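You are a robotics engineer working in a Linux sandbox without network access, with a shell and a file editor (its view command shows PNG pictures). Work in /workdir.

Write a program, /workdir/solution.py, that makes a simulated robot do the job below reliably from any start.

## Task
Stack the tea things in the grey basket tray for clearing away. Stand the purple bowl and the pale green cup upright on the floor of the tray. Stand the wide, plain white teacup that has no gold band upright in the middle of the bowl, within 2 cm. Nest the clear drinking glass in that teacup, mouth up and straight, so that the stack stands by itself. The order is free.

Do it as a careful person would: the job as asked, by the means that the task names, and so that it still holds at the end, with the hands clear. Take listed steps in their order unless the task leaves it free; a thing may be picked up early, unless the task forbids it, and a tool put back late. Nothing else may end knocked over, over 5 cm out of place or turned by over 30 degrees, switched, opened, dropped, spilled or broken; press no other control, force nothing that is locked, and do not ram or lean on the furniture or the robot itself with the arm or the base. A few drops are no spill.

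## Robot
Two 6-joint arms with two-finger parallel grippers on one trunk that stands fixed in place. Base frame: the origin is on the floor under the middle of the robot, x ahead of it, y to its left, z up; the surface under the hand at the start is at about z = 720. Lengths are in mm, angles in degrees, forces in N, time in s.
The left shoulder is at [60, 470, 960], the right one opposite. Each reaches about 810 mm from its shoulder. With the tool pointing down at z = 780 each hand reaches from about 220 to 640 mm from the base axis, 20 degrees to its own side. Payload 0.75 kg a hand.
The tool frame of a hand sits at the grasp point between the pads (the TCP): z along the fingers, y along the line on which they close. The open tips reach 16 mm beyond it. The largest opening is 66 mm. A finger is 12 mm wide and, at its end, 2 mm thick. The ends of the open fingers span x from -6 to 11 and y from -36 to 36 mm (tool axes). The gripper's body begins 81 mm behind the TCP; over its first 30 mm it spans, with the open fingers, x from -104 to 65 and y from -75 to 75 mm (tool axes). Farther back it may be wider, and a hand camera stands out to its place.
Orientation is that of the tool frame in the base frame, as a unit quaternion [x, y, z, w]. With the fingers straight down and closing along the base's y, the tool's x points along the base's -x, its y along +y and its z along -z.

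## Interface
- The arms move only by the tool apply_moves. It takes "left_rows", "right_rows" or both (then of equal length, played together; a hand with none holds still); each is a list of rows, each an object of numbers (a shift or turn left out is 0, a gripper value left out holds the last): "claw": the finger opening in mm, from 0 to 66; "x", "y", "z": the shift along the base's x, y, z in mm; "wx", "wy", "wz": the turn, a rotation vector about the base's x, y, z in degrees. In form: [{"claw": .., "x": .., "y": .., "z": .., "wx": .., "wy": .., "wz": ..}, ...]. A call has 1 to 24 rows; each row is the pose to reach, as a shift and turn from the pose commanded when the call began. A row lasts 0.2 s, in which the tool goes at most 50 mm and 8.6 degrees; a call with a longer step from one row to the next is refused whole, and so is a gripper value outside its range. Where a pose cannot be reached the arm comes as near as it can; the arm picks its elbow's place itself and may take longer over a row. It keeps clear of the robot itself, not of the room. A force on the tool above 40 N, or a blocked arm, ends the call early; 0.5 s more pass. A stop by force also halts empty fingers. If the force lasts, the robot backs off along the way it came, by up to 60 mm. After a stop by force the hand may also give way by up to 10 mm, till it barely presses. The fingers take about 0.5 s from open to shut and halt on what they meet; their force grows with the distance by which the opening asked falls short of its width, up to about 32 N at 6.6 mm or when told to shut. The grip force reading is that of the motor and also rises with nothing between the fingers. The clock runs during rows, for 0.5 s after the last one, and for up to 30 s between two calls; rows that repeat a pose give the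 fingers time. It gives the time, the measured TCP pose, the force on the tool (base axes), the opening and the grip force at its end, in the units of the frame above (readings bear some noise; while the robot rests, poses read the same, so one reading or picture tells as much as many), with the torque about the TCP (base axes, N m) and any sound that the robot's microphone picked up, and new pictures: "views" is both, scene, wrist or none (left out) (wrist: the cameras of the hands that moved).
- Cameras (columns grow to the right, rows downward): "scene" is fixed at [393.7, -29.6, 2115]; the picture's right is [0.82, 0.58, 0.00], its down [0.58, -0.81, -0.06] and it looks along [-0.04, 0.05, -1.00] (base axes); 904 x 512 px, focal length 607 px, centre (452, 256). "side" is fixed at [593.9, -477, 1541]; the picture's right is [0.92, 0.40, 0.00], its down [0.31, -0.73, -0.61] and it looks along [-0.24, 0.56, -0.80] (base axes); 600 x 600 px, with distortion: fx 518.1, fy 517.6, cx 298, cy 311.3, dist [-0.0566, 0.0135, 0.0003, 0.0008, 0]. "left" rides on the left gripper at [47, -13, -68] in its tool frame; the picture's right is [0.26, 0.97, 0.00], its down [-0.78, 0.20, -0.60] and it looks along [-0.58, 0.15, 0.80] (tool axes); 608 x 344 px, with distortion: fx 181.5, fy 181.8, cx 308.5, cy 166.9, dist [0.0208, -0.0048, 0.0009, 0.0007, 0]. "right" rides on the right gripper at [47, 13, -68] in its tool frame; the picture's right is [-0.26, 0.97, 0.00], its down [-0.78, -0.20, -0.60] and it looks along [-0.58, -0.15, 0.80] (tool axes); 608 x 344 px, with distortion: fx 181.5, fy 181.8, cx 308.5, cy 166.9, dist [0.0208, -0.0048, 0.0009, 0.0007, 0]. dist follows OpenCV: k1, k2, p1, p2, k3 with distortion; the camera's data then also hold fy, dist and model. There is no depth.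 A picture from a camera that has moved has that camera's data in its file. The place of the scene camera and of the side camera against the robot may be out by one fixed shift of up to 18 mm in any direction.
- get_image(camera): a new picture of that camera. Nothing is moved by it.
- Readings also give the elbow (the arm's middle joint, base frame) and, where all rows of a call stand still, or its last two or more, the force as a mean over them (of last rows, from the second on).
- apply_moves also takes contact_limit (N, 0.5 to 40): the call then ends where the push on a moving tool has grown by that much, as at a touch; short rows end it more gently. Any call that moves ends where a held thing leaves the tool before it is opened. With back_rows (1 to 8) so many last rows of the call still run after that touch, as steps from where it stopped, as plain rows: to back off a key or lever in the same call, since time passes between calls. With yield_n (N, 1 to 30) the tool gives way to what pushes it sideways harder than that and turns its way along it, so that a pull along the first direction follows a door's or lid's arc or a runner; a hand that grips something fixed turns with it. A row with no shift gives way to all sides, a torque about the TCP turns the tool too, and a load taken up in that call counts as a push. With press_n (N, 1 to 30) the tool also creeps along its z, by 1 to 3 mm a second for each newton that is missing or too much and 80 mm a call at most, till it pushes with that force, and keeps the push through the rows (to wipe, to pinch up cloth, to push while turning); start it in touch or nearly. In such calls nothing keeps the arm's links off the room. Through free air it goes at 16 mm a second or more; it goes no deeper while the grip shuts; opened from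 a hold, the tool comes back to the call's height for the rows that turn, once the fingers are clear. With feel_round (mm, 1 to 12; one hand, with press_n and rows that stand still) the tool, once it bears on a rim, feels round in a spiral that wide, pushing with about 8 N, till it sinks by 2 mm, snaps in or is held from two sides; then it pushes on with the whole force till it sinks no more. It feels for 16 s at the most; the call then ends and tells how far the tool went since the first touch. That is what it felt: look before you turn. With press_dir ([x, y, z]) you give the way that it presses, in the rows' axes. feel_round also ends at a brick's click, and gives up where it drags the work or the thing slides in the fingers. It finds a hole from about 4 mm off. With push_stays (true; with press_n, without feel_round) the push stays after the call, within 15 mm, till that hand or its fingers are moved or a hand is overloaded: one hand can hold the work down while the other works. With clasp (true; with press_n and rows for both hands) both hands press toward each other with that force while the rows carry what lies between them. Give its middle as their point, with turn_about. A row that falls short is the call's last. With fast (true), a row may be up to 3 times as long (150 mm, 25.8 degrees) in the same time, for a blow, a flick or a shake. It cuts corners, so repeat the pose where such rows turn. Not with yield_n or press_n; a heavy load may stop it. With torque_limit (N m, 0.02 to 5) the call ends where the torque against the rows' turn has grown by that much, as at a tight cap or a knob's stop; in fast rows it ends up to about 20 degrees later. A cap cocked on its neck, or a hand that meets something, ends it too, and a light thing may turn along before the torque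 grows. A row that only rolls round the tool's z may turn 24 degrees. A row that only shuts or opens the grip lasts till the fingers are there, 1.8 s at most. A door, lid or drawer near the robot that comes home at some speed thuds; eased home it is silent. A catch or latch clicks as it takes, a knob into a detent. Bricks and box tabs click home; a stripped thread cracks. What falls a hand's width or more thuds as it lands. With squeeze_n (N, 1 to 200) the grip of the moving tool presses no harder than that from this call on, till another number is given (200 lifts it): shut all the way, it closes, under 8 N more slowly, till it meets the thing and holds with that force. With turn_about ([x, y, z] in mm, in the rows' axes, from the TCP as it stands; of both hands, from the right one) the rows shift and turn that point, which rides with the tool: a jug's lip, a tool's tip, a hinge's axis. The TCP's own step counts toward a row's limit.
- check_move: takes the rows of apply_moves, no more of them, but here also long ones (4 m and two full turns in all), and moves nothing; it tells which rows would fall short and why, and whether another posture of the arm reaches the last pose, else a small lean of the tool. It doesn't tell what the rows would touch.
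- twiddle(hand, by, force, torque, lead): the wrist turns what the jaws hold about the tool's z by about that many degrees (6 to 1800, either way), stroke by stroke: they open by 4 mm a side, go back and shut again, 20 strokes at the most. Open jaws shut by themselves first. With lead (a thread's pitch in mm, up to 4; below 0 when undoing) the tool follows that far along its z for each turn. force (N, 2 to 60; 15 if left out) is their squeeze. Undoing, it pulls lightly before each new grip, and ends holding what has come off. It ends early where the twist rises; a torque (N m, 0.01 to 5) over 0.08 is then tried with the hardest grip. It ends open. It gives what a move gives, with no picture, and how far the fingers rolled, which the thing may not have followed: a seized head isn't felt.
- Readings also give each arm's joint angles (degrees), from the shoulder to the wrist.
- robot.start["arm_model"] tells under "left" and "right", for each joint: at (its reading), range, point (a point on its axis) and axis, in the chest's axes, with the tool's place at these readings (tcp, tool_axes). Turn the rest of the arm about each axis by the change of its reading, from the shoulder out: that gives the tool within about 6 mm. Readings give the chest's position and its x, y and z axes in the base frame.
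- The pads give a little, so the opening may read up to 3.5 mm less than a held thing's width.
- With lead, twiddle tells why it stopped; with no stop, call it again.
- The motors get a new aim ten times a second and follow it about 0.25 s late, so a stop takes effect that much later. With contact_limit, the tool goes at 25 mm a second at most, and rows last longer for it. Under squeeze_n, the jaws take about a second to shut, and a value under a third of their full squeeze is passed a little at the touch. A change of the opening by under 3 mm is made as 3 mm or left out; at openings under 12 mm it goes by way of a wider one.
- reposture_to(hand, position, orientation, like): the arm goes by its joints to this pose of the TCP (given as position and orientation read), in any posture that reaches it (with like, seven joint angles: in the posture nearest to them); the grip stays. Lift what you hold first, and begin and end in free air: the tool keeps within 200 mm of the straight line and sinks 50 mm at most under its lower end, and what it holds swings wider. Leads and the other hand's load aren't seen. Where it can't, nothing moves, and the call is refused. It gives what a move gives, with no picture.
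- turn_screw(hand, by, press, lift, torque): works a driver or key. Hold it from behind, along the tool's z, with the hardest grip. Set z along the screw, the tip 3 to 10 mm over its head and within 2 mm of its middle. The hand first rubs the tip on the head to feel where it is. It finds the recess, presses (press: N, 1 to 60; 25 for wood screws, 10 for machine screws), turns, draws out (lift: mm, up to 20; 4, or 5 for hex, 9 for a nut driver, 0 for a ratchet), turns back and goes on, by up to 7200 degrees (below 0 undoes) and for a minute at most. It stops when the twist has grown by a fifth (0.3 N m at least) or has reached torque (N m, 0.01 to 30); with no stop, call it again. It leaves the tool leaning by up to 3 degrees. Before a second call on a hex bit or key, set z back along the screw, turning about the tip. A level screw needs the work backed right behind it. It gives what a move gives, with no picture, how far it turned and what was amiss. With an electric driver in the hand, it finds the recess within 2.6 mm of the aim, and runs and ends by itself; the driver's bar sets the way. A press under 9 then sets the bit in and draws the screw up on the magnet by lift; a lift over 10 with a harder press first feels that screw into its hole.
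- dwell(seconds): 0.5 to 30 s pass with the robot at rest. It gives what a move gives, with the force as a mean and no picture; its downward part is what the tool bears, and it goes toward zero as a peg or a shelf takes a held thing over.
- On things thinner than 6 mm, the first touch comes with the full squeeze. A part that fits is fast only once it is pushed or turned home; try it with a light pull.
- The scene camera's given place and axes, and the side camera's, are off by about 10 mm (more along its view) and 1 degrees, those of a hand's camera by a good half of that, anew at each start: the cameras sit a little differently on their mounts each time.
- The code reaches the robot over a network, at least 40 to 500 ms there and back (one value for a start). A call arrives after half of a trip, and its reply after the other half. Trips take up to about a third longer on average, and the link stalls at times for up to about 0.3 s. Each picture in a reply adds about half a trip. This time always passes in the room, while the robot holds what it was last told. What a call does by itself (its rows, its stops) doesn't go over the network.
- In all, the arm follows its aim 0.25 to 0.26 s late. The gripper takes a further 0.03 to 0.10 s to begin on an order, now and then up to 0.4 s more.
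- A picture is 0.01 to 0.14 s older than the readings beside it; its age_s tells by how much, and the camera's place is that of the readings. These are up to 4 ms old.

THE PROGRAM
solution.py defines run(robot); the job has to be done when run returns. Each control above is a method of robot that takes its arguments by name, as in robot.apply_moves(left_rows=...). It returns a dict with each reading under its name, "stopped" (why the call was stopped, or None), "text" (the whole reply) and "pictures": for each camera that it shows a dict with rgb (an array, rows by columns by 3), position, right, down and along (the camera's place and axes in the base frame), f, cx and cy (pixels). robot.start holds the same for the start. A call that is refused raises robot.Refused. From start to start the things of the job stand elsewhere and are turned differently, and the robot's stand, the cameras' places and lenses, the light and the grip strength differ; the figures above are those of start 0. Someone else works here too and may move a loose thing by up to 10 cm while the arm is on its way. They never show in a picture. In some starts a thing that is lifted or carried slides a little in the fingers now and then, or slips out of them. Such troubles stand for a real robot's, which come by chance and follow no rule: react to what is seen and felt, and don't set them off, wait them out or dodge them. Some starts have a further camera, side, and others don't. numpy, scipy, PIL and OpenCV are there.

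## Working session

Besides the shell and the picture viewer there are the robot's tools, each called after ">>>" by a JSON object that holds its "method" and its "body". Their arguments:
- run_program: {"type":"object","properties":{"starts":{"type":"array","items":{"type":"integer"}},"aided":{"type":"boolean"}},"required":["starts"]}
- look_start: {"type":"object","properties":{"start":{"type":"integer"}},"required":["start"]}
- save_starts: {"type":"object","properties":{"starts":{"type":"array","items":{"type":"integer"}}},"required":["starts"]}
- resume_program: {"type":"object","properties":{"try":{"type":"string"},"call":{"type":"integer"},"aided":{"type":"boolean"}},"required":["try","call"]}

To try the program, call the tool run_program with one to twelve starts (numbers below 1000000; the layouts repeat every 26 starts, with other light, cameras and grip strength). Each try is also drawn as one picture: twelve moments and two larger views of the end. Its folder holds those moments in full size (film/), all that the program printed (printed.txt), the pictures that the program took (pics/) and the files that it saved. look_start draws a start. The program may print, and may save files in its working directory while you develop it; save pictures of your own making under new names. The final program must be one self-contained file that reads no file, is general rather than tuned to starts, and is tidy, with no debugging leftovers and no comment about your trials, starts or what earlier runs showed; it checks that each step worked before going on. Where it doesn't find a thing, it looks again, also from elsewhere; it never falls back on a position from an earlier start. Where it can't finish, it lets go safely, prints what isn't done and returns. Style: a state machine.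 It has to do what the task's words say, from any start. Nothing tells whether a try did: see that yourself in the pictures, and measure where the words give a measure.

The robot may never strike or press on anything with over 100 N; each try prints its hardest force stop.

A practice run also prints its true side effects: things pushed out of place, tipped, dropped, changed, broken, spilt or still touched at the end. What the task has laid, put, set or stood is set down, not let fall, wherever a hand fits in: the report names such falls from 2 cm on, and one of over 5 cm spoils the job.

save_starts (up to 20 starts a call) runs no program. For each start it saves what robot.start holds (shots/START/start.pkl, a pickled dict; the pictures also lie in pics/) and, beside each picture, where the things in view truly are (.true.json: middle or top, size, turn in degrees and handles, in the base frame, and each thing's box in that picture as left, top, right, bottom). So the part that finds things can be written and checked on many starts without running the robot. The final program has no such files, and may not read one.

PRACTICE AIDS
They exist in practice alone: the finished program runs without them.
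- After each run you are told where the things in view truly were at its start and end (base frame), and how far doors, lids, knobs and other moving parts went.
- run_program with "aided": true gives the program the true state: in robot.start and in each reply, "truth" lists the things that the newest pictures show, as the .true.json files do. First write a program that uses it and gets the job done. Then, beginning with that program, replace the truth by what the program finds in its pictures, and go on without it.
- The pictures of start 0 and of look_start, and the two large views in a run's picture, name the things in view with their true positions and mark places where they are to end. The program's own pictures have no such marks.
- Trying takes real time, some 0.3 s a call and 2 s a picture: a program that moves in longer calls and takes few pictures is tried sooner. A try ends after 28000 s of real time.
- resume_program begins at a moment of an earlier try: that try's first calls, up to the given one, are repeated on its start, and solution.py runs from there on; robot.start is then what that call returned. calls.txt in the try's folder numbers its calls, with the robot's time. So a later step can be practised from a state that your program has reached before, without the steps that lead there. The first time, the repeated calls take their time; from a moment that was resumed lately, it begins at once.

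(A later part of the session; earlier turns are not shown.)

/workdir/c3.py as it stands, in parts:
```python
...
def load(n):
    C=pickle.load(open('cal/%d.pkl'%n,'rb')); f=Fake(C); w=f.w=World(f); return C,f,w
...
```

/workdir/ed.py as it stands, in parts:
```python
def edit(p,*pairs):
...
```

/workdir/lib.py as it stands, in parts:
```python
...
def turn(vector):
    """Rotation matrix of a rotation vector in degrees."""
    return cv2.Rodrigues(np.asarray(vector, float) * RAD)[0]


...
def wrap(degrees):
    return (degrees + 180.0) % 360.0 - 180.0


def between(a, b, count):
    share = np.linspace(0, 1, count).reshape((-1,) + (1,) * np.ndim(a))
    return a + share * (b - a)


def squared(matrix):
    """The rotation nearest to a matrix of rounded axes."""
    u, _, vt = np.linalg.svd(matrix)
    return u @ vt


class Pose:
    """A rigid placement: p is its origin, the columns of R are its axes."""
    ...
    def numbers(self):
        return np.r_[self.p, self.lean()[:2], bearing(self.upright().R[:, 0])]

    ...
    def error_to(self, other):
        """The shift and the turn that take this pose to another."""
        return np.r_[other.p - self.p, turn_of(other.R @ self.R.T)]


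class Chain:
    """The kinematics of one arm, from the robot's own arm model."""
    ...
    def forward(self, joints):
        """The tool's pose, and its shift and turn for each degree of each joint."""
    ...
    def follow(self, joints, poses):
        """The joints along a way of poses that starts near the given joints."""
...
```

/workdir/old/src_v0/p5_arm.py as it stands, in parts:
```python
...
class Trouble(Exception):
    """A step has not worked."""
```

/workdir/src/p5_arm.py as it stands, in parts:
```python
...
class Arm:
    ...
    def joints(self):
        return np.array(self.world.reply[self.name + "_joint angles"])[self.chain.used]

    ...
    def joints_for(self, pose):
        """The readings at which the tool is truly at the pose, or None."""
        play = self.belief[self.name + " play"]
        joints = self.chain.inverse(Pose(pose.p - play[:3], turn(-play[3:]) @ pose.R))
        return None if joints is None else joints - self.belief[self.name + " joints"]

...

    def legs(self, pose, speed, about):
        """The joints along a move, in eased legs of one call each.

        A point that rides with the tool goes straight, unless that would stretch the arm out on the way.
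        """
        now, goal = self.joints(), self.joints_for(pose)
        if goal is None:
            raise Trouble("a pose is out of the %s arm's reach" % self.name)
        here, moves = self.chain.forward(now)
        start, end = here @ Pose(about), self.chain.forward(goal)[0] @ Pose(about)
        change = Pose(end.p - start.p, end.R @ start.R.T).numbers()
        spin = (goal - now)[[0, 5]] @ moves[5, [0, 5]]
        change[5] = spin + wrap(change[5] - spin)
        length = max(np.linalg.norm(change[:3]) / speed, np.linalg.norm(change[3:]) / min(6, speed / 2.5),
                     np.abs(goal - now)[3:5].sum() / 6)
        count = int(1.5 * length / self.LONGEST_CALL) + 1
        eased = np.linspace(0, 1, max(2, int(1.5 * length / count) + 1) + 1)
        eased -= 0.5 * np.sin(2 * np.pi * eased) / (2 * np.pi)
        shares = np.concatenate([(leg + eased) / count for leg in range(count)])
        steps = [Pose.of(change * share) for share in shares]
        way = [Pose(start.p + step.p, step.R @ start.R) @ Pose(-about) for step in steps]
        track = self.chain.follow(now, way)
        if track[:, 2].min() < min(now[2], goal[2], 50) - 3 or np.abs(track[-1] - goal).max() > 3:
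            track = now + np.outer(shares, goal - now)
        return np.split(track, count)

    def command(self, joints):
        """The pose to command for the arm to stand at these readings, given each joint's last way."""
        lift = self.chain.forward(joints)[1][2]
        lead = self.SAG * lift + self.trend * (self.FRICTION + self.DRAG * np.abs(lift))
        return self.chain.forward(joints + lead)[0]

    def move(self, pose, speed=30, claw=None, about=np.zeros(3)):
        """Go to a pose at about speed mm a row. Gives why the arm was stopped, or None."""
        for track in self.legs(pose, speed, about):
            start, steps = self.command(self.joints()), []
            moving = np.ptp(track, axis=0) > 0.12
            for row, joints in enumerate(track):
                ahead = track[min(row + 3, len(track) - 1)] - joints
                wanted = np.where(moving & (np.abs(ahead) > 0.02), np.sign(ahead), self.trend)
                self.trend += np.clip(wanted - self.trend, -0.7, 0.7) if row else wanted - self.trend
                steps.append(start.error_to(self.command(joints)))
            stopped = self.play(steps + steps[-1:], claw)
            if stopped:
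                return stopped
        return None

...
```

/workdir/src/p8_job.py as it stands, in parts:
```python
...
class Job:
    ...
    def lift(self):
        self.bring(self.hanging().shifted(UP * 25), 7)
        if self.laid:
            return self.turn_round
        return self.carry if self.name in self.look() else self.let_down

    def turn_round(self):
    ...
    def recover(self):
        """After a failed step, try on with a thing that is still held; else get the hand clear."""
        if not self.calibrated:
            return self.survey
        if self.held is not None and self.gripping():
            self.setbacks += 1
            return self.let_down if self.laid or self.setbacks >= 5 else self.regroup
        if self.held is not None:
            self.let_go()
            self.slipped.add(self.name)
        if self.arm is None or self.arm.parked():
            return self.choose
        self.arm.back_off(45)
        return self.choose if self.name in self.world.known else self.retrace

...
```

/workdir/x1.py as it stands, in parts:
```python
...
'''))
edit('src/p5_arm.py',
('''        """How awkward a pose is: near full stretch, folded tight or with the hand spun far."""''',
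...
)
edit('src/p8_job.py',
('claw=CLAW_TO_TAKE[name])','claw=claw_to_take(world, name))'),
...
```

```bash
cd /workdir && cat src/p2_shapes.py src/p6_world.py
```

```text
# ------------------------------------------------------------------ shapes

class Shape:
    """An open vessel: rings of (radius, height) from the rim down, round a point or a rectangle.

    seat: how high over its foot a thing stands in it. handle: how far its handle reaches along its x.
    pinch: the radius and the lean of its wall at the rim, and how deep the fingers take it.
    looks: the lowest and highest contrast to what is round it, greenness and blueness.
    lying: its tilt when it has fallen over. waist: a height at which it fits between the open fingers.
    """

    STEPS = 72

    def __init__(self, label, rings, seat=0, core=(0, 0), handle=0, flange=0, channel="light",
                 pinch=None, looks=None, lying=None, waist=None):
        self.label, self.seat, self.handle, self.flange = label, seat, handle, flange
        self.channel, self.pinch, self.looks, self.lying, self.waist = channel, pinch, looks, lying, waist
        self.rings, self.core = np.array(rings, float), np.array(core, float)
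        self.radius, self.height = self.rings[0]
        self.clear = channel == "clear"
        self.least_support = 0.42 if self.clear else 0.5
        self.points = np.vstack([self.ring(*ring) for ring in self.rings])
        self.bulk = np.vstack([self.ring(0.6 * self.radius_at(height), height, 5)
                               for height in np.linspace(10, self.height - 10, 4)])
        corners = self.rings - [1.5, 0]
        if flange:
            corners = np.insert(corners, 1, corners[0] - [flange, 0], 0)
        self.profile = between(corners[:-1], corners[1:], 24).reshape(-1, 2)
        arc = np.linspace(-100, 100, 14 if handle else 0) * RAD
        self.handle_points = np.c_[self.radius + (handle - self.radius - 3) * np.cos(arc), 0 * arc,
                                   self.height - 24 + 18 * np.sin(arc)]

    def ring(self, radius, height, steps=STEPS):
        angles = (np.arange(steps) + 0.5) * 2 * np.pi / steps
        spokes = np.c_[np.cos(angles), np.sin(angles)]
        return np.c_[spokes * radius + np.sign(spokes) * self.core, np.full(steps, height)]

    def spread(self, points):
        """How far points in the shape's own frame lie from its axis or core; below 0 within the core."""
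        beyond = np.abs(points[..., :2]) - self.core
        return np.linalg.norm(np.maximum(beyond, 0), axis=-1) + np.minimum(beyond.max(-1), 0)

    def middle(self, pose):
        return pose.out(UP * self.height / 2)

    def radius_at(self, height):
        return np.interp(height, self.rings[::-1, 1], self.rings[::-1, 0])

    def laid(self, point, way):
        """Its pose on its side, with its middle over a point of the table and its mouth pointing that way."""
        axes = turn(heading(way + 90) * self.lying)
        points = self.points @ axes.T
        return Pose(np.r_[point[:2] - points[:, :2].mean(0), TABLE_Z - points[:, 2].min()], axes)

    def gap(self, points, wall=True):
        """The least room between points in the shape's own frame and its wall or handle."""
        near = points[(points[:, 2] < self.height + 20) & (self.spread(points) < self.radius + 50)]
        gaps = [20.0]
        if len(near) and wall:
            gaps.append(cdist(np.c_[self.spread(near), near[:, 2]], self.profile).min() - 1.5)
        if len(near) and self.handle:
            gaps.append(cdist(near, self.handle_points).min() - 5)
        return min(gaps)

    def grip(self, azimuth, flip, pitch, share):
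        """The tool's pose in the shape's own frame with the wall between the fingers, by a share of the depth."""
        radius, lean, depth = self.pinch
        spoke = heading(azimuth)
        axes = turn(np.cross(UP, spoke) * lean) @ turn(UP * (azimuth - 90 * flip)) @ DOWN @ turn([0, pitch, 0])
        down_wall = -(UP + spoke * np.tan(lean * RAD)) * depth * share
        return Pose(spoke * radius + UP * self.height + down_wall, axes) @ Pose([-FINGER_MIDDLE, 0, 0])

    def across(self, pose, flip, pitch):
        """The tool's pose with the fingers either side of the vessel's waist, as it lies."""
        axes = turn(UP * (bearing(pose.R[:, 2]) + 90 + 90 * flip)) @ DOWN @ turn([0, pitch, 0])
        return Pose(pose.out(UP * self.waist), axes) @ Pose([-FINGER_MIDDLE, 0, 0])


def fallen(pose):
    return pose.tilt() > 25


SHAPES = {
    "tray": Shape("grey tray", [(39, 67.5), (23, 3)], seat=3, core=(97, 137.3), channel="pale"),
    "bowl": Shape("purple bowl", [(88, 78), (62.8, 0)], seat=4, flange=7, channel="purple",
                  pinch=(82.4, 17, 18), looks=[(-9, 9), (-9, -0.1), (0.3, 9)]),
    "teacup": Shape("white teacup", [(44, 61), (41.6, 40), (38.8, 25), (30.4, 12), (22.6, 0)], seat=10,
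                    handle=69, lying=58, pinch=(42, 8, 16), looks=[(0, 9), (-0.1, 0.05), (-0.2, 0.15)]),
    "cup": Shape("pale green cup", [(33.7, 69.5), (31.6, 8), (24.6, 0)], handle=62, lying=88,
                 pinch=(31.7, 1, 18), looks=[(-0.2, 9), (0.05, 0.2), (-0.35, 0)]),
    "glass": Shape("drinking glass", [(35.8, 107.7), (27.3, 0)], channel="clear", lying=85, waist=26,
                   pinch=(34, 4.5, 22), looks=[(-0.8, 0.4), (-0.15, 0.15), (-0.3, 0.3)]),
}

# One finger, as x, distance outward from its pad, and z: its two convex parts and its tip's outline.
FINGER = [
    np.array([(7, 0, 16), (7, 3, 16), (-2, 0, 16), (-2, 3, 16),
              (19, 4, -38), (19, 25, -38), (-21, 4, -38), (-21, 22, -38)], float),
    np.array([(20, 4, -36), (20, 24, -36), (27, 6, -48), (27, 27, -48), (22, 7, -62), (22, 27, -62),
              (-21, 4, -38), (-30, 7, -62), (-30, 27, -62)], float),
]
FINGER_TIP = np.array([(14.4, 18.5, -20), (7.1, 3.2, 16), (7.1, 0, 16), (-2.2, 0, 16), (-15.2, 3.5, -20)])
FINGER_MIDDLE = 2.4
HAND_CAMERA = np.array([47.0, 0.0, -68.0])


def on_finger(points, opening, side):
    return (points + [0, opening / 2, 0]) * [1, side, 1]


def hull_points(corners):
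    first, second = np.triu_indices(len(corners), 1)
    return between(corners[first], corners[second], 10).reshape(-1, 3)


@lru_cache(maxsize=None)
def hand_points(opening):
    """Points all over the fingers, the camera and the front of the gripper's body."""
    camera = np.array([(x, y, -55) for x in (30, 70) for y in (-35, 35)], float)
    body = np.array([(x, y, -81) for x in (-104, 65) for y in (-75, 75)], float)
    fingers = [on_finger(hull_points(part), opening, side) for part in FINGER for side in (-1, 1)]
    return np.vstack(fingers + [hull_points(camera), hull_points(body)])


# ------------------------------------------------------------------- world

STANDING = np.array([0.3, 0.3, 0.3, 0.1, 0.1, 0.3])
STAND_CORNER = np.array([175.0, 850.0])
REACH = 690.0


class World:
    """Where the cameras, the hands and the things are, kept up to date from pictures.

    homes: where each thing stood when it was first taken up. last_held: where the hand last had it.
    latest: the fixed cameras' newest pictures. backdrops: those from before each thing was first taken up.
    mistaken: where things were sought in vain. tried: where the fingers have set out to take a thing.
    """

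    def __init__(self, robot):
        self.robot, self.reply, self.belief = robot, robot.start, Belief()
        self.fixed = [name for name in ("scene", "side") if name in robot.start["pictures"]]
        self.arms = {name: Arm(self, name) for name in HANDS}
        self.known, self.grey = set(), {}
        self.homes, self.last_held, self.mistaken, self.tried = {}, {}, [], []
        self.latest, self.backdrops = {}, {}
        self.forget()

    def forget(self):
        self.known.clear()
        self.grey.clear()
        for name in self.fixed:
            self.belief.set(name, 0, [10, 10, 14, 0.8, 0.8, 0.8])
        for name in SHAPES:
            self.belief.set(name, 0, STANDING)
        for arm in self.arms.values():
            arm.forget()

    def pose(self, name):
        return Pose.of(self.belief[name])

    def put(self, name, pose, sigma=0):
        self.belief.set(name, pose.numbers(), np.maximum(STANDING, sigma))
        self.known.add(name)

    def loosen(self, name, distance):
        self.belief.loosen(name, np.array([1, 1, 0, 0, 0, 0.2]) * distance)

    def put_loosely(self, name, pose, centre, errors):
        """Take a pose that may be out by the columns of errors: shifts, and turns about a centre."""
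        self.put(name, pose)
        self.belief.loosen(name, np.linalg.solve(pose.rates(), lever_arm(pose.p - centre) @ errors))

    def put_found(self, name, pose):
        """Take a pose that a search has given.

        A thing that has been handled may have come to lean, and a fallen one may lie on its handle.
        """
        if fallen(pose):
            prop = 4 if SHAPES[name].handle else 0.5
            self.put_loosely(name, pose, SHAPES[name].middle(pose), np.diag([6, 6, prop, 2 * prop, 2 * prop, 8]))
        else:
            self.put(name, pose, [4, 4, 2, 5, 5, 0] if name in self.last_held else [3, 3, 0, 0, 0, 1.5])

    def others(self, *names):
        return [(SHAPES[other], self.pose(other)) for other in sorted(self.known - set(names))]

    def inside(self, point, name):
        shape = SHAPES[name]
        return name in self.known and shape.spread(self.pose(name).into(point)) < shape.radius

    def view(self, camera):
        picture = self.robot.get_image(camera=camera)["pictures"][camera]
        if camera not in self.arms:
            view = self.latest[camera] = View(camera, picture)
            view.place(self.belief)
            return view
        self.arms[camera].forget_play()
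        view = HandView(self.arms[camera], picture)
        view.place(self.belief)
        view.hide_fingers(5)
        return view

    def edges(self, view, name):
        """A thing's outline; over the pale tray a pale cup may be lighter or darker than its ground."""
        shape, pose = SHAPES[name], self.pose(name)
        channel = "clear" if shape.handle and self.inside(pose.p, "tray") else shape.channel
        return outline(view, channel, shape, pose, self.others(name))

    def refine(self, views, names, camera_free=True, tries=1):
        """Fit the named things, and with them the cameras, to pictures. Gives a Sighting for each pair."""
        def models():
            parts = {}
            for view, name in product(views, names):
                camera, pose, edges = view.place(self.belief), self.pose(name), self.edges(view, name)
                flow = -edges.flow(view.pose.p) @ camera * camera_free
                telling = [1, 1, 1, 1, 1, SHAPES[name].core.any()]
                flow[..., self.belief.slot[name]] = edges.flow(pose.p) @ pose.rates() * telling
                parts[view, name] = edges, flow
            return parts

        return fit(self.belief, models, tries=tries)

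    def observe(self, view, names):
        """Refine, leaving out each thing that does not lie on the edges. Gives the things confirmed."""
        names = [name for name in names if name in self.known]
        while names:
            saved = self.belief.save()
            sightings = self.refine([view], names)
            margins = {name: sighting.support - SHAPES[name].least_support
                       for (_, name), sighting in sightings.items() if sighting.count}
            if min(margins.values(), default=0) >= 0:
                return {name for name in names if sightings[view, name].good(0)}
            self.belief.restore(saved)
            view.place(self.belief)
            names.remove(min(margins, key=margins.get))
        return set()

    def fit_tray(self, view):
        """Find how far a camera is out from where it sees the tray; nearly all of the outline has to fit."""
        saved = self.belief.save()
        found = self.refine([view], ["tray"], tries=10)[view, "tray"].good(0.82)
        if found:
            self.note_grey(view)
        else:
            self.belief.restore(saved)
        return found

    def fit_fingers(self, view):
        """Find the hand camera's mount from where it sees its own open fingers."""
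        def models():
            camera, parts = view.place(self.belief), {}
            mount = self.belief.slot[view.name + " mount"]
            for side in (-1, 1):
                corners = view.finger_points(FINGER_TIP[::side], side)
                edges = Edges(view, "dark", corners[:-1], corners[1:])
                flow = np.zeros((len(edges.points), 2, len(self.belief.mean)))
                flow[..., mount] = -edges.flow(view.pose.p) @ camera[:, mount]
                parts[side] = edges, flow
            return parts

        saved = self.belief.save()
        view.hidden[:] = 0
        found = all(sighting.good(0.35) for sighting in fit(self.belief, models, noise=3, tries=4).values())
        if not found:
            self.belief.restore(saved)
        view.place(self.belief)
        view.hide_fingers(5)
        return found

    def fit_held(self, view, name, held):
        """A thing's pose in the tool frame, and whether the picture bears it out.

        It is the last known one, unless the picture shows that the thing has slid.
        """
        best = view.tool @ held
        self.put(name, best)
        support = Sighting(self.edges(view, name)).support
        slips = np.kron(np.eye(2), view.tool.R) * [3, 1, 4, 2, 6, 4]
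        for slide in (0, 8, 16, 24):
            wanted = max(0.4, support) + 0.06 + slide / 150
            if wanted < 1:
                self.put_loosely(name, view.tool @ held.shifted(UP * slide), view.tool.p, slips)
                sighting = self.refine([view], [name], camera_free=False)[view, name]
                if sighting.good(wanted):
                    best, support = self.pose(name), sighting.support
        self.put(name, best)
        return view.tool.inverse() @ best, support > 0.3

    def note_grey(self, view):
        """Take the tray's floor as this camera's grey."""
        floor = np.vstack([SHAPES["tray"].ring(-inset, 3) for inset in (10, 40, 70)])
        colours = view.colours(self.pose("tray").out(floor))
        if len(colours) > 50:
            self.grey.setdefault(view.name, np.median(colours[len(colours) // 2:], 0))

    def mismatch(self, name, pose, views):
        """How far the colours at a place are from those of the named thing."""
        shape, features = SHAPES[name], []
        mouth, surround = (np.vstack([shape.ring(shape.radius * share, shape.height, 40) for share in shares])
                           for shares in (np.linspace(0.6, 0.97, 6), (1.3, 1.6)))
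        for view in views:
            within, without = view.colours(pose.out(mouth)), view.colours(pose.out(surround))
            within = within[within.max(1) < np.log(250)]
            if view.name in self.grey and len(within) > 80 and len(without) > 20:
                colour = np.median(within[len(within) // 2:], 0)
                red, green, blue = colour - self.grey[view.name]
                features.append([colour.mean() - np.median(without.mean(1)),
                                 green - (red + blue) / 2, blue - green])
        if shape.looks is None or not features or shape.clear and fallen(pose):
            return 0.0
        feature = np.median(features, 0)
        return np.abs(feature - np.clip(feature, *np.transpose(shape.looks))) @ [0.8, 8, 2]

    def misgiving(self, name, pose, views):
        """What speaks against a thing's being at a place.

        That is its colours, having been sought there in vain, and being far from where the hand had it.
        """
        in_vain = sum(np.linalg.norm(pose.p - place) < 15 for place in self.mistaken)
        way = np.linalg.norm(pose.p - self.last_held[name]) if name in self.last_held else 0
        lying = self.doubt_lying(name, pose.out(SHAPES[name].bulk)) if fallen(pose) else 0
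        return self.mismatch(name, pose, views) + 0.1 * in_vain + max(0, way - 200) / 500 + lying

    def doubt_lying(self, name, points):
        """What speaks against a fallen thing's filling a set of points.

        That is another vessel's wall running through them, or the fixed cameras seeing no change there.
        """
        doubt, same, shown = 0, 0, 1
        for shape, pose in self.others(name):
            gaps = shape.spread(pose.into(points)) - shape.radius_at(30)
            doubt += 0.3 * (gaps.min(-1) * gaps.max(-1) < 0)
        for before in self.backdrops.get(name, ()):
            now = self.latest[before.name]
            pixels = now.project(points)
            change = np.abs(now.sample(now.channels["clear"] - before.channels["clear"], pixels))
            same += (now.shows(pixels) & (change < 7)).sum(-1)
            shown += now.shows(pixels).sum(-1)
        return doubt + 0.5 * np.maximum(same / shown - 0.25, 0)

    def rest(self, name, pose):
        """A pose found by its rim, stood on whatever is under it; None if another thing is there."""
        shape, z = SHAPES[name], TABLE_Z
        for other, place in self.others(name):
            if shape.core.any() or shape.radius > other.radius + other.core[0] + 5:
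                continue
            spread = other.spread(place.into(pose.p))
            if other.seat and spread < other.radius - 0.8 * shape.rings[-1, 0]:
                z = max(z, place.p[2] + other.seat)
            elif spread < other.radius + 0.6 * shape.radius:
                return None
        return pose.at_height(z)

    def try_guess(self, name, guess, views):
        """Fit a thing from a guess and keep nothing of it; gives how well it is borne out, and its pose."""
        saved, known = self.belief.save(), set(self.known)
        self.put_found(name, guess)
        views = [view for view in views if view.overlooks(guess.p)]
        sightings = self.refine(views, [name]).values()
        pose, self.known = self.pose(name), known
        self.belief.restore(saved)
        for view in views:
            view.place(self.belief)
        weights = np.minimum([sighting.count for sighting in sightings], 50)
        support = weights @ [sighting.support for sighting in sightings] / max(weights.sum() + 3, 28)
        return support - self.misgiving(name, pose, views), pose

    def guesses(self, name, views):
        """Where a thing may be: upright anywhere within reach, or, once handled, as last seen or fallen."""
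        shape, ranked = SHAPES[name], []
        for score, pose in scan(views, shape, 10):
            pose = self.rest(name, pose)
            if pose is not None and min(arm.distance(pose.p) for arm in self.arms.values()) < REACH:
                ranked.append((score - self.misgiving(name, pose, views), pose))
        ranked.sort(key=lambda entry: -entry[0])
        yield from (pose for score, pose in ranked[:3] if score > 0.2)
        if name in self.last_held:
            last = self.pose(name)
            stood = self.rest(name, last)
            if stood is not None and last.p[2] < stood.p[2] + 8:
                yield last
            if shape.lying:
                yield from scan_fallen(views, shape, last.p, partial(self.doubt_lying, name), 5)

    def locate(self, name, views):
        """Search pictures for a thing. Where it is not found, all stays as it was."""
        shape, best = SHAPES[name], None
        wanted = shape.least_support + 0.05
        for guess in self.guesses(name, views):
            support, pose = self.try_guess(name, guess, views)
            if support > wanted:
                wanted, best = support, pose
            if wanted > shape.least_support + 0.3:
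                break
        if best is not None:
            self.put_found(name, with_handle(views, shape, best) if shape.handle else best)
        return best is not None

    def room(self, points, *skipped):
        """The least gap between points and the table, the robot's stand or any vessel but the skipped ones."""
        gaps = [shape.gap(pose.into(points)) for shape, pose in self.others(*skipped)]
        return min(gaps + [points[:, 2].min() - TABLE_Z, (points[:, ::2] - STAND_CORNER).max(1).min()])
```

```bash
cd /workdir && cat devtools.py; ls runs/038_start999331; grep -n "" runs/038_start999331/calls.txt | sed -n 150,170p; cat runs/038_start999331/printed.txt
```

```text
# ---- dev
import pickle, time
np.set_printoptions(precision=1, suppress=True, linewidth=200)
TRACE=[]; OVER=[]; REC=[None]
def tr(*a): TRACE.append('%3d '%(len(REC[0].log)-1)+' '.join(str(x) for x in a))
class Rec:
    def __init__(s, robot):
        s.r=robot; s.start=robot.start; s.Refused=robot.Refused; s.log=[('start',{},robot.start)]; s.truth={}; s.note(robot.start); REC[0]=s
    def note(s,r):
        for o in r.get('truth') or []:
            k={'purple plastic bowl':'bowl','teacup':'teacup','gold-banded cup':'cup','drinking glass':'glass','grey basket tray':'tray'}.get(o['name'])
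            if k and 'centre' in o and not (k=='cup' and o['centre'][0]>680): s.truth[k]=o
    def __getattr__(s,name):
        f=getattr(s.r,name)
        def call(**kw):
            try: r=f(**kw)
            except s.Refused as e: s.log.append((name,kw,str(e))); raise
            s.log.append((name,kw,{k:v for k,v in r.items() if k!='arm_model'})); s.note(r); return r
        return call
    def t(s,k):
        o=s.truth.get(k)
        if not o: return ''
        p=np.r_[o['centre'][:2],o['foot_top_z'][0]]-{'teacup':12.5,'cup':14.5}.get(k,0)*heading(o['yaw'])
        return 'TRUE %s tilt %s yaw %s'%(p,o['tilt'],o['yaw'])
def hook(cls,name,after):
    f=getattr(cls,name)
    def g(s,*a,**k):
        r=f(s,*a,**k); after(s,r,*a,**k); return r
    g.__name__=name; setattr(cls,name,g)
def on_move(s,r,pose,speed=32,*a,**k):
    tr('  move',s.name,pose.p,'v',speed,'err',pose.error_to(s.pose()),'F',np.array(s.world.reply[s.name+'_wrist_force']),'w',s.opening(),'elb %.0f j6 %.0f'%(s.joints()[2],s.joints()[5]),('STOP '+r) if r else '')
hook(Arm,'move',on_move)
_fit=fit
def fit(belief,models,**k):
    r=_fit(belief,models,**k); m=models()
    if m:
        v=next(iter(m.values()))[0].view; pts=[]
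        for n,(e,_) in m.items():
            if e.view is not v: continue
            o,st=e.find(3); pts.append(np.c_[e.pixels,(np.abs(o)<1.3)&(st>3)])
        OVER.append((v.index,v.name,np.vstack(pts).astype(np.float32)))
        tr('  fit#%d'%(len(OVER)-1),v.name,' '.join('%s %d/%.2f'%(n[1] if isinstance(n,tuple) else n,x.count,x.support) for n,x in r.items()))
    return r
SNAPS=[]; JOB=[None]; STATE=['']
def on_view(s,r,camera):
    r.index=len(REC[0].log)-1; j=JOB[0]
    SNAPS.append(dict(i=r.index,camera=camera,state=STATE[0],name=j.name,mean=s.belief.mean.copy(),cov=s.belief.cov.copy(),slot=dict(s.belief.slot),known=set(s.known),
        grey=dict(s.grey),homes=dict(s.homes),last_held=dict(s.last_held),held=None if j.held is None else (j.held.p,j.held.R),grip=None if j.grip is None else (j.grip.p,j.grip.R),truth=dict(REC[0].truth)))
hook(World,'view',on_view)
hook(World,'locate',lambda s,r,name,views: tr(' locate',name,len(views),r,s.belief[name],REC[0].t(name)))
hook(World,'try_guess',lambda s,r,name,guess,views: tr('  guess',name,guess.numbers(),'-> %.2f'%r[0],r[1].numbers()))
hook(World,'fit_held',lambda s,r,view,name,held: tr(' held',name,(held.inverse()@r[0]).numbers(),s.belief[name],REC[0].t(name)))
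hook(Job,'look_at',lambda s,r,name: tr(' at',name,s.world.belief[name],REC[0].t(name)))
def state(name):
    f=getattr(Job,name)
    def g(s):
        STATE[0]=name; tr('==',name,s.name,'cpu %.0f'%time.process_time())
        try: r=f(s)
        except Exception as e: tr('!! TROUBLE',name,e); raise
        if name=='plan': tr(' grip',s.arm.name,s.grip.p,'laid' if s.laid else '','pitch %.0f'%(np.arcsin(s.grip.R[2,0])/RAD))
        if name=='calibrate': tr([(s.world.belief[h+' joints'],s.world.belief[h+' mount']) for h in HANDS])
        if name in('release','take','set_down'): tr(' w',s.arm.opening(),REC[0].t(s.name))
        return r
    g.__name__=name; setattr(Job,name,g)
for n in 'survey calibrate choose plan turn_round approach take lift carry lower set_down release check recover retrace seek regroup let_down give_up'.split():
    if hasattr(Job,n): state(n)
def run(robot):
    robot=Rec(robot)
    JOB[0]=Job(robot)
    try: JOB[0].run()
    finally:
        open('trace.txt','w').write('\n'.join(TRACE)+'\n'); pickle.dump(SNAPS,open('snaps.pkl','wb')); pickle.dump(OVER,open('over.pkl','wb')); pickle.dump(robot.log,open('log.pkl','wb'))
calls.txt
film
film.png
log.pkl
over.pkl
pics
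printed.txt
snaps.pkl
solution.py
trace.txt
150:150 286.8 s apply_moves
151:151 286.9 s get_image
152:152 288.8 s apply_moves
153:153 288.9 s get_image
154:154 291.7 s apply_moves
155:155 291.8 s get_image
156:156 293.4 s apply_moves
157:157 294.8 s apply_moves
158:158 296.1 s apply_moves
159:159 298.4 s apply_moves
160:160 301.4 s apply_moves
161:161 306.2 s apply_moves
162:162 307.6 s apply_moves
163:163 309.4 s apply_moves
164:164 311.2 s apply_moves
165:165 312.6 s apply_moves
166:166 313.9 s apply_moves
167:167 315.3 s apply_moves
168:168 316.9 s apply_moves
169:169 318.5 s apply_moves
170:170 319.8 s apply_moves
carry: the right arm was stopped: stopped in row 11 (right hand): the held thing left the tool; the commanded pose is now the measured one
turn_round: row 13 steps farther than a row can; nothing moved
approach: a pose is out of the right arm's reach
approach: the drinking glass is not where it was
plan: no grip on the drinking glass will do
plan: no grip on the drinking glass will do
plan: no grip on the drinking glass will do
plan: no grip on the drinking glass will do
plan: no grip on the drinking glass will do
plan: no grip on the drinking glass will do
Not done: the drinking glass does not stand in the white teacup.
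```

```bash
cd /workdir && awk '$1>=134 && $1<=175' runs/038_start999331/trace.txt | grep -v "fit#" | cut -c1-230; python3 - <<'E'
import pickle,numpy as np
np.set_printoptions(precision=1,suppress=True,linewidth=200)
L=pickle.load(open('runs/038_start999331/log.pkl','rb'))
for i in range(157,164):
    n,kw,r=L[i]
    print(i,n, r if isinstance(r,str) else (r['right_position'],r['right_joint angles']))
    if i in (161,162):
        for row in kw['right_rows']: print('   ',np.array([row[k] for k in ('x','y','z','wx','wy','wz')]))
E
```

```text
134  held glass [ 0.5 -0.8 -1.2 -0.9  0.3  0.4] [ 321.3 -240.3  741.9   -1.     0.7   -0.1] TRUE [ 321. -237.  743.] tilt 1 yaw -90.0
134 == carry glass cpu 21
136   move right [ 322.9 -208.5  917.9] v 14 err [ 1.5 -0.6 -0.9  0.  -0.7  0.2] F [ 0.2 -2.4  0.6] w 0.0 elb 106 j6 50 STOP stopped in row 11 (right hand): the held thing left the tool; the commanded pose is now the measured one
136 !! TROUBLE carry the right arm was stopped: stopped in row 11 (right hand): the held thing left the tool; the commanded pose is now the measured one
136 == recover glass cpu 21
137   move right [ 323.6 -206.3  961.9] v 8 err [ -3.2   0.2 -10.1  -0.7   1.1   0.4] F [ 0.1  0.1 -8.2] w 0.0 elb 102 j6 49 
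137 == retrace glass cpu 21
138   move right [ 330.5 -241.2  922.2] v 30 err [-0.7 -2.2 -1.9 -0.7  0.1 -0.1] F [-8.8 -5.4 -1.9] w 51.5 elb 103 j6 38 
141   move right [ 349.  -288.3  936.4] v 30 err [-0.3  0.3  1.4  0.4  0.  -0.2] F [12.3  6.8  0.2] w 51.5 elb 114 j6 -57 
142 == choose glass cpu 22
144   move right [ 270. -450. 1040.] v 30 err [ 0.4  0.3 -0.1  0.1 -0.2 -0.5] F [ 5.1  0.1 -6.3] w 51.5 elb 120 j6 8 
146   guess glass [ 375. -460.  720.    0.    0.    0.] -> 0.11 [ 375.1 -459.9  719.9   -0.6    0.7   -0. ]
146   guess glass [ 283.4 -194.3  747.2  -50.   -68.8    0. ] -> 0.75 [ 280.6 -194.4  746.6  -49.   -69.1    0.6]
146  locate glass 4 True [ 280.6 -194.4  746.6  -49.   -69.1    0.6] TRUE [ 235. -163.  707.] tilt 84 yaw -124.0
146 == plan glass cpu 25
146  grip right [ 1.  -0.7 28.1] laid pitch -60
146 == approach glass cpu 26
148   move right [ 257.9 -178.2  895. ] v 30 err [ 0.1 -0.6 -0.1 -0.3 -0.1  0.4] F [-8.4 -8.4  2.9] w 65.5 elb 113 j6 -123 
149  at glass [ 280.5 -197.7  746.7  -49.5  -69.1    0.4] TRUE [ 235. -163.  707.] tilt 84 yaw -124.0
150   move right [ 287.9 -203.   803.7] v 20 err [ 0.8  0.  -1.1  0.2  0.2  0.2] F [-4.3 -2.6  4.9] w 65.5 elb 114 j6 -137 
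151  at glass [ 275.6 -193.   747.   -49.4  -70.2    0.8] TRUE [ 235. -163.  707.] tilt 84 yaw -124.0
152   move right [ 270.1 -189.1  781.7] v 20 err [-2.2 -0.9 -0.5 -0.1 -0.  -0.3] F [4.2 0.8 4.7] w 65.5 elb 116 j6 -137 
153  at glass [ 273.5 -193.   746.5  -49.1  -70.     0.9] TRUE [ 235. -163.  707.] tilt 84 yaw -124.0
153 == take glass cpu 27
154   move right [ 250.7 -177.   749.9] v 8 err [-1.1 -0.7  0.4 -0.2 -0.   0.3] F [ 0.1 -2.4  6. ] w 65.5 elb 117 j6 -140 
155  at glass [ 276.6 -195.1  746.   -49.   -69.8    1. ] TRUE [ 235. -163.  707.] tilt 84 yaw -124.0
156   move right [ 253.8 -179.1  749.5] v 8 err [ 2.7  1.2 -0.1  0.3  0.  -0. ] F [-9.2 -5.7  4.4] w 65.5 elb 115 j6 -141 
157   move right [ 253.8 -179.1  749.5] v 8 err [-1.  -0.3 -1.2  0.   0.1 -0.4] F [ 9.3  5.8 -9.7] w 65.5 elb 116 j6 -141 
158  w 55.5 TRUE [ 234. -164.  706.] tilt 84 yaw -124.0
158 == lift glass cpu 27
159   move right [ 252.1 -180.   773. ] v 7 err [ 4.2 -2.1 -1.7 -0.  -1.   0.6] F [ 12.7   6.3 -14.7] w 55.2 elb 117 j6 -138 
159 == turn_round glass cpu 27
160   move right [ 256.3 -182.1  858.1] v 14 err [-1.5  2.7  0.8  0.1  0.4 -0.2] F [  0.9   1.6 -12.1] w 54.5 elb 116 j6 -127 
162 !! TROUBLE turn_round row 13 steps farther than a row can; nothing moved
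162 == recover glass cpu 27
162 == let_down glass cpu 27
163   move right [ 295.2 -182.2  856.2] v 4 err [-1.3 -2.3  3.6  0.1 -0.8 -0. ] F [5.1 2.1 2. ] w 54.5 elb 136 j6 -93 
164   move right [ 295.2 -182.2  851.2] v 4 err [ 1.6  1.8  5.2  0.3 -0.9 -0. ] F [-5.2 -5.7  3.8] w 54.5 elb 136 j6 -95 
165   move right [ 295.2 -182.2  846.2] v 4 err [ 0.5 -2.1 -0.5 -0.   0.2 -0.5] F [-0.6  1.1  2.6] w 54.5 elb 136 j6 -99 
166   move right [ 295.2 -182.2  841.2] v 4 err [-2.3  0.9 -0.7  0.1  0.2  0.4] F [ 1.3 -0.4  4.6] w 54.5 elb 136 j6 -103 
167   move right [ 295.2 -182.2  836.2] v 4 err [-0.9 -1.1 -1.4 -0.3  0.4  0.1] F [-3.5 -1.6  4. ] w 54.5 elb 136 j6 -104 
168   move right [ 295.2 -182.2  831.2] v 4 err [ 0.3 -0.3  0.9  0.   0.3 -0. ] F [-2.5 -1.9  3.9] w 54.5 elb 136 j6 -107 
169   move right [ 295.2 -182.2  826.2] v 4 err [ 2.1  2.   1.7  0.1 -0.6 -0.2] F [ 1.7 -0.5  4.9] w 54.5 elb 136 j6 -112 
170   move right [ 295.2 -182.2  821.2] v 4 err [ 0.8 -0.6 -0.5  0.1 -0.1 -0. ] F [-1.6  1.1  3.5] w 54.5 elb 137 j6 -116 
171   move right [ 295.2 -182.2  816.2] v 4 err [-1.3 -0.1 -0.1  0.1  0.1 -0.1] F [ 2.7 -2.3  5.1] w 54.2 elb 137 j6 -119 
172   move right [ 295.2 -182.2  811.2] v 4 err [ 0.7  1.5  1.1  0.2 -0.3 -0. ] F [-7.7 -6.5  6.7] w 54.2 elb 137 j6 -122 
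173   move right [ 295.2 -182.2  806.2] v 4 err [ 0.9 -1.8 -1.4 -0.2 -0.  -0. ] F [0.3 3.2 4.4] w 54.0 elb 137 j6 -125 
174   move right [ 295.2 -182.2  801.2] v 4 err [-1.7 -0.3 -0.2 -0.1  0.4 -0.4] F [-0.2 -3.3  5.1] w 54.0 elb 137 j6 -127 
175   move right [ 295.2 -182.2  796.2] v 4 err [ 1.5  1.3  1.2  0.2 -0.1  0.4] F [-7.6 -5.5  7.3] w 53.8 elb 137 j6 -130 
157 apply_moves ([254.7, -175.6, 749.7], [38.3, 34.2, 0.0, 116.3, 45.9, 50.2, -141.2])
158 apply_moves ([254.6, -176.0, 749.7], [38.3, 34.2, 0.0, 116.4, 45.8, 50.2, -140.8])
159 apply_moves ([258.6, -178.2, 772.9], [38.0, 30.1, 0.0, 116.8, 43.0, 52.2, -138.1])
160 apply_moves ([256.5, -175.7, 861.3], [38.3, 17.2, 0.0, 115.5, 37.7, 63.3, -127.1])
161 apply_moves ([297.6, -179.1, 863.6], [40.6, 4.1, 0.0, 135.5, 62.7, 22.0, -90.6])
    [-1.3 -3.4 -3.1 -0.3  0.5 -0.7]
    [-0.4 -3.1 -3.1 -0.3  0.5 -2.5]
    [ 0.7 -2.8 -3.1 -0.2  0.5 -4.5]
    [ 2.  -2.4 -3.  -0.1  0.5 -6.9]
    [ 3.5 -2.  -3.  -0.   0.6 -9.8]
    [  5.5  -1.6  -2.9   0.1   0.6 -13.2]
    [  7.9  -1.2  -2.8   0.2   0.7 -17.2]
    [ 10.   -0.5  -2.7   0.3   0.8 -21.6]
    [ 12.5   0.1  -2.6   0.5   0.9 -26.4]
    [ 15.4   0.5  -2.5   0.7   0.9 -31.6]
    [ 19.    0.3  -2.3   0.9   1.  -36.9]
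    [ 22.6  -0.2  -2.1   1.1   1.1 -42.2]
    [ 26.   -0.8  -1.9   1.3   1.2 -47.1]
    [ 29.1  -1.6  -1.7   1.5   1.3 -51.7]
    [ 31.9  -2.4  -1.6   1.6   1.4 -55.7]
    [ 34.3  -3.2  -1.5   1.8   1.5 -59.1]
    [ 36.2  -3.9  -1.4   1.9   1.6 -61.9]
    [ 37.8  -4.6  -1.3   2.    1.7 -64.3]
    [ 39.2  -5.2  -1.2   2.1   1.7 -66.3]
    [ 40.4  -5.7  -1.1   2.1   1.8 -68.1]
    [ 40.4  -5.7  -1.1   2.1   1.8 -68.1]
162 apply_moves row 13 steps farther than a row can; nothing moved
    [ 2.  -0.3 -2.8 -0.5 -0.  -0.2]
    [ 3.2 -1.  -2.8 -0.5 -0.  -1.9]
    [ 4.5 -1.8 -2.8 -0.4 -0.  -3.8]
    [ 6.  -2.7 -2.7 -0.4  0.  -6.1]
    [ 7.9 -3.7 -2.6 -0.2  0.1 -9. ]
    [ 10.1  -5.1  -2.5  -0.1   0.2 -12.4]
    [ 12.6  -6.7  -2.4   0.1   0.3 -16.4]
    [ 15.4  -8.7  -2.2   0.3   0.5 -20.9]
    [ 18.8 -10.5  -5.   -0.8  -0.9 -23.3]
    [ 18.3  -8.7  -7.7  -1.8  -2.4 -23.3]
    [ 19.  -12.5 -12.3  -4.3  -4.1 -24. ]
    [ 28.  -18.1 -10.4  -3.7  -4.1 -32.5]
    [ 29.8 -21.3 -10.9   0.    1.7 -46.7]
    [ 31.6 -24.3 -11.    0.2   1.9 -51.3]
    [ 33.  -27.  -11.2   0.3   2.1 -55.4]
    [ 34.  -29.3 -11.3   0.4   2.2 -58.9]
    [ 34.9 -31.2 -11.4   0.5   2.3 -61.7]
    [ 35.5 -32.8 -11.5   0.6   2.3 -64.1]
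    [ 36.  -34.2 -11.6   0.6   2.4 -66.1]
    [ 36.5 -35.5 -11.7   0.7   2.4 -67.9]
    [ 36.5 -35.5 -11.7   0.7   2.4 -67.9]
163 apply_moves ([295.6, -181.4, 862.0], [40.7, 3.8, 0.0, 136.5, 65.1, 21.0, -93.4])
```

```bash
cd /workdir && python3 - <<'E'
import pickle,numpy as np,glob
np.set_printoptions(precision=1,suppress=True,linewidth=200)
import lib
for d in sorted(glob.glob('runs/03[678]_*')):
    L=pickle.load(open(d+'/log.pkl','rb'))
    st=L[0][2]
    if d.endswith('116'): print(np.array(st['arm_model']['left']['range']).T)
    chest=lib.Pose(st["chest position"], lib.squared(np.array(st["chest axes"]).T))
    ch={h:lib.Chain(st['arm_model'][h],chest) for h in lib.HANDS}
    prev=st; E=[];W=[];S=[];T=[]
    for n,kw,r in L[1:]:
        if isinstance(r,str): continue
        if n=='apply_moves':
            for h in lib.HANDS:
                if h+'_rows' in kw:
                    rows=np.array([[row[k] for k in ('x','y','z','wx','wy','wz')] for row in kw[h+'_rows']])
                    j=np.array(prev[h+'_joint angles'])[ch[h].used]
                    p0=ch[h].forward(j)[0]
                    way=[lib.Pose(p0.p+q[:3],lib.turn(q[3:])@p0.R) for q in rows]
                    t=ch[h].follow(j,way)
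                    E.append(t[:,2].max()); W.append(t[:,4].min())
                    e=np.array([a.error_to(b) for a,b in zip([p0]+way,way)])
                    S.append(np.linalg.norm(e[:,:3],axis=1).max()); T.append(np.linalg.norm(e[:,3:],axis=1).max())
        prev=r
    print(d,len(L),'elbow',np.sort(E)[-3:],'wrist',np.sort(W)[:3],'step',np.sort(S)[-2:],np.sort(T)[-2:])
E
```

```text
Traceback (most recent call last):
  File "<stdin>", line 17, in <module>
KeyError: 'left_joint angles'
```

```bash
cd /workdir && cat > posture.py <<'E'
import pickle,numpy as np,glob,sys
np.set_printoptions(precision=1,suppress=True,linewidth=200)
import lib
for n_,d in enumerate(sorted(sum((glob.glob('runs/%s_*'%a) for a in sys.argv[1:]),[]))):
    L=pickle.load(open(d+'/log.pkl','rb'))
    st=L[0][2]
    if n_==0: print(np.array(st['arm_model']['left']['range']).T)
    chest=lib.Pose(st["chest position"], lib.squared(np.array(st["chest axes"]).T))
    ch={h:lib.Chain(st['arm_model'][h],chest) for h in lib.HANDS}
    prev=st; E=[];W=[];S=[];T=[]
    for n,kw,r in L[1:]:
        if isinstance(r,str) or n=='get_image': continue
        if n=='apply_moves':
            for h in lib.HANDS:
                if h+'_rows' in kw:
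                    rows=np.array([[row[k] for k in ('x','y','z','wx','wy','wz')] for row in kw[h+'_rows']])
                    j=np.array(prev[h+'_joint angles'])[ch[h].used]
                    p0=ch[h].forward(j)[0]
                    way=[lib.Pose(p0.p+q[:3],lib.turn(q[3:])@p0.R) for q in rows]
                    t=ch[h].follow(j,way)
                    E.append(t[:,2].max()); W.append(t[:,4].min())
                    e=np.array([a.error_to(b) for a,b in zip([p0]+way,way)])
                    S.append(np.linalg.norm(e[:,:3],axis=1).max()); T.append(np.linalg.norm(e[:,3:],axis=1).max())
        prev=r
    print(d,len(L),'elbow',np.sort(E)[-3:],'wrist',np.sort(W)[:3],'step',np.sort(S)[-2:],np.sort(T)[-2:])
E
python3 posture.py 036 037 038
```

```text
[[-175. -104.    0.    2. -175. -105. -175.]
 [ 175.   70.    0.  178.  175.  126.  175.]]
runs/036_start109 153 elbow [122.3 122.9 123.8] wrist [44.6 45.  45.2] step [30.  30.9] [6. 6.]
runs/036_start113 156 elbow [124.3 126.1 127.2] wrist [29.4 29.6 29.8] step [31.3 33.3] [5.9 6. ]
runs/036_start115 168 elbow [122.5 122.9 124.7] wrist [47.3 47.6 47.8] step [30.3 30.6] [5.8 5.8]
runs/036_start29 160 elbow [122.8 122.9 124.6] wrist [47.  47.  47.3] step [29.6 29.8] [5.9 5.9]
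runs/037_start116 171 elbow [124.8 127.9 129.9] wrist [31.3 31.6 31.6] step [29.5 30. ] [5.9 5.9]
runs/037_start117 168 elbow [123.  126.8 129.2] wrist [29.3 29.4 29.5] step [29.8 30.7] [5.8 5.8]
runs/037_start118 169 elbow [122.5 123.  124.5] wrist [43.6 43.8 44.1] step [29.9 30. ] [6. 6.]
runs/037_start119 157 elbow [124.6 126.6 128.9] wrist [30.8 31.5 31.7] step [29.5 29.8] [6. 6.]
runs/037_start120 168 elbow [122.6 122.8 124.4] wrist [52.  52.1 52.2] step [29.7 29.8] [5.8 5.9]
runs/037_start121 151 elbow [122.1 122.6 123.4] wrist [45.1 45.1 45.5] step [30.1 30.9] [5.9 5.9]
runs/037_start122 155 elbow [121.9 122.2 122.7] wrist [47.6 47.6 47.7] step [29.5 30.2] [5.8 5.8]
runs/037_start123 156 elbow [124.8 125.3 126.9] wrist [32.4 33.1 33.3] step [29.7 30.6] [5.9 5.9]
runs/037_start124 157 elbow [125.1 126.3 127.2] wrist [31.8 32.1 32.1] step [30.1 30.9] [5.8 5.9]
runs/037_start125 155 elbow [124.7 125.4 127.3] wrist [31.7 32.  32. ] step [29.8 29.9] [5.9 5.9]
runs/037_start126 151 elbow [122.6 123.5 125.2] wrist [44.2 44.5 44.7] step [30.1 30.8] [5.9 6. ]
runs/037_start127 155 elbow [123.3 123.8 124.9] wrist [36.  36.  36.3] step [29.9 31.6] [5.9 6. ]
runs/038_start104395 156 elbow [122.5 122.6 123.6] wrist [45.9 46.  46.4] step [30.4 30.9] [5.9 6. ]
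runs/038_start1307 166 elbow [124.3 124.6 125.1] wrist [36.9 37.  37.6] step [29.9 29.9] [5.9 6. ]
runs/038_start15485 155 elbow [125.1 126.6 128.9] wrist [30.3 30.5 30.5] step [29.7 30.9] [5.9 5.9]
runs/038_start2711 157 elbow [124.9 125.3 125.4] wrist [34.2 34.5 34.6] step [32.5 33.5] [5.9 6. ]
runs/038_start32452 153 elbow [122.4 123.2 125.3] wrist [36.2 36.3 36.4] step [29.9 30.9] [5.9 5.9]
runs/038_start4099 159 elbow [121.8 122.4 122.6] wrist [44.8 45.2 45.2] step [29.7 31. ] [5.9 5.9]
runs/038_start49979 171 elbow [124.7 124.7 125.2] wrist [36.2 36.3 36.5] step [29.9 33.2] [6. 6.]
runs/038_start512927 191 elbow [125.1 125.6 125.8] wrist [33.1 33.3 33.5] step [30.5 35.1] [6. 6.]
runs/038_start67867 169 elbow [124.4 124.8 125.3] wrist [35.5 35.6 35.8] step [30.  31.8] [5.9 6. ]
runs/038_start7919 152 elbow [125.1 127.  129.3] wrist [30.3 30.7 31.2] step [29.7 30.9] [6. 6.]
runs/038_start86028 166 elbow [125.1 127.3 129.9] wrist [28.4 28.5 29.1] step [29.9 29.9] [5.9 6.1]
runs/038_start999331 237 elbow [138.6 142.  142.1] wrist [19.  19.4 19.4] step [29.7 30. ] [6.  6.4]
```

```bash
cd /workdir && cat ed.py && python3 - <<'E'
from ed import edit
edit('src/p5_arm.py',
(("    def legs(self, pose, speed, about):","    def command(self, joints):"),
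'''    def way(self, pose, about):
        """The joints along a move.

        A point that rides with the tool goes straight, unless that would stretch or cramp the arm on the way.
        """
        now, goal = self.joints(), self.joints_for(pose)
        if goal is None:
            raise Trouble("a pose is out of the %s arm's reach" % self.name)
        here, moves = self.chain.forward(now)
        start, end = here @ Pose(about), self.chain.forward(goal)[0] @ Pose(about)
        change = Pose(end.p - start.p, end.R @ start.R.T).numbers()
        spin = (goal - now)[[0, 5]] @ moves[5, [0, 5]]
        change[5] = spin + wrap(change[5] - spin)
        count = 2 + int(max(np.linalg.norm(change[:3]) / 12, np.abs(goal - now).max() / 3))
        steps = map(Pose.of, between(np.zeros(6), change, count))
        track = self.chain.follow(now, [Pose(start.p + step.p, step.R @ start.R) @ Pose(-about) for step in steps])
        elbow, wrist = track[:, 2], track[:, 4]
        cramp = np.max([50 - elbow, elbow - 130, 25 - wrist, 0 * wrist], 0)
        if cramp.max() > max(cramp[0], cramp[-1]) + 3 or np.abs(track[-1] - goal).max() > 3:
            return between(now, goal, count)
        return track

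    def legs(self, way, speed):
        """The joints for each row along a way, in eased legs of one call each."""
        poses = [self.chain.forward(joints)[0] for joints in way]
        steps = np.array([before.error_to(after) for before, after in zip(poses, poses[1:])])
        rows = np.max([np.linalg.norm(steps[:, :3], axis=1) / speed,
                       np.linalg.norm(steps[:, 3:], axis=1) / min(6, speed / 2.5),
                       np.abs(np.diff(way[:, 3:5], axis=0)).sum(1) / 6], 0)
        passed = np.r_[0, np.cumsum(rows + 1e-6)]
        count = int(1.5 * passed[-1] / self.LONGEST_CALL) + 1
        eased = np.linspace(0, 1, max(2, int(1.5 * passed[-1] / count) + 1) + 1)
        eased -= 0.5 * np.sin(2 * np.pi * eased) / (2 * np.pi)
        return [np.transpose([np.interp((leg + eased) / count * passed[-1], passed, joint) for joint in way.T])
                for leg in range(count)]

    def command(self, joints):'''),
("for track in self.legs(pose, speed, about):","for track in self.legs(self.way(pose, about), speed):"))
edit('src/p8_job.py',
('''            return self.let_down if self.laid or self.setbacks >= 5 else self.regroup
''','''            if self.laid:
                return self.turn_round if self.setbacks < 2 else self.let_down
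            return self.regroup if self.setbacks < 5 else self.let_down
'''))
E
sed -n 68,112p src/p5_arm.py
```

```text
def edit(p,*pairs):
    s=open(p).read()
    for a,b in pairs:
        if isinstance(a,tuple):
            i=s.index(a[0]); j=s.index(a[1],i) if a[1] else len(s); s=s[:i]+b+s[j:]
        else:
            assert s.count(a)==1,(p,a,s.count(a)); s=s.replace(a,b)
    open(p,'w').write(s)
            return np.inf
        return (max(0, 60 - elbow, 2 * (elbow - 113), 35 - wrist) / 10) ** 2 + (spin / 130) ** 4

    def way(self, pose, about):
        """The joints along a move.

        A point that rides with the tool goes straight, unless that would stretch or cramp the arm on the way.
        """
        now, goal = self.joints(), self.joints_for(pose)
        if goal is None:
            raise Trouble("a pose is out of the %s arm's reach" % self.name)
        here, moves = self.chain.forward(now)
        start, end = here @ Pose(about), self.chain.forward(goal)[0] @ Pose(about)
        change = Pose(end.p - start.p, end.R @ start.R.T).numbers()
        spin = (goal - now)[[0, 5]] @ moves[5, [0, 5]]
        change[5] = spin + wrap(change[5] - spin)
        count = 2 + int(max(np.linalg.norm(change[:3]) / 12, np.abs(goal - now).max() / 3))
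        steps = map(Pose.of, between(np.zeros(6), change, count))
        track = self.chain.follow(now, [Pose(start.p + step.p, step.R @ start.R) @ Pose(-about) for step in steps])
        elbow, wrist = track[:, 2], track[:, 4]
        cramp = np.max([50 - elbow, elbow - 130, 25 - wrist, 0 * wrist], 0)
        if cramp.max() > max(cramp[0], cramp[-1]) + 3 or np.abs(track[-1] - goal).max() > 3:
            return between(now, goal, count)
        return track

    def legs(self, way, speed):
        """The joints for each row along a way, in eased legs of one call each."""
        poses = [self.chain.forward(joints)[0] for joints in way]
        steps = np.array([before.error_to(after) for before, after in zip(poses, poses[1:])])
        rows = np.max([np.linalg.norm(steps[:, :3], axis=1) / speed,
                       np.linalg.norm(steps[:, 3:], axis=1) / min(6, speed / 2.5),
                       np.abs(np.diff(way[:, 3:5], axis=0)).sum(1) / 6], 0)
        passed = np.r_[0, np.cumsum(rows + 1e-6)]
        count = int(1.5 * passed[-1] / self.LONGEST_CALL) + 1
        eased = np.linspace(0, 1, max(2, int(1.5 * passed[-1] / count) + 1) + 1)
        eased -= 0.5 * np.sin(2 * np.pi * eased) / (2 * np.pi)
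        return [np.transpose([np.interp((leg + eased) / count * passed[-1], passed, joint) for joint in way.T])
                for leg in range(count)]

    def command(self, joints):    def command(self, joints):
        """The pose to command for the arm to stand at these readings, given each joint's last way."""
        lift = self.chain.forward(joints)[1][2]
        lead = self.SAG * lift + self.trend * (self.FRICTION + self.DRAG * np.abs(lift))
        return self.chain.forward(joints + lead)[0]
```

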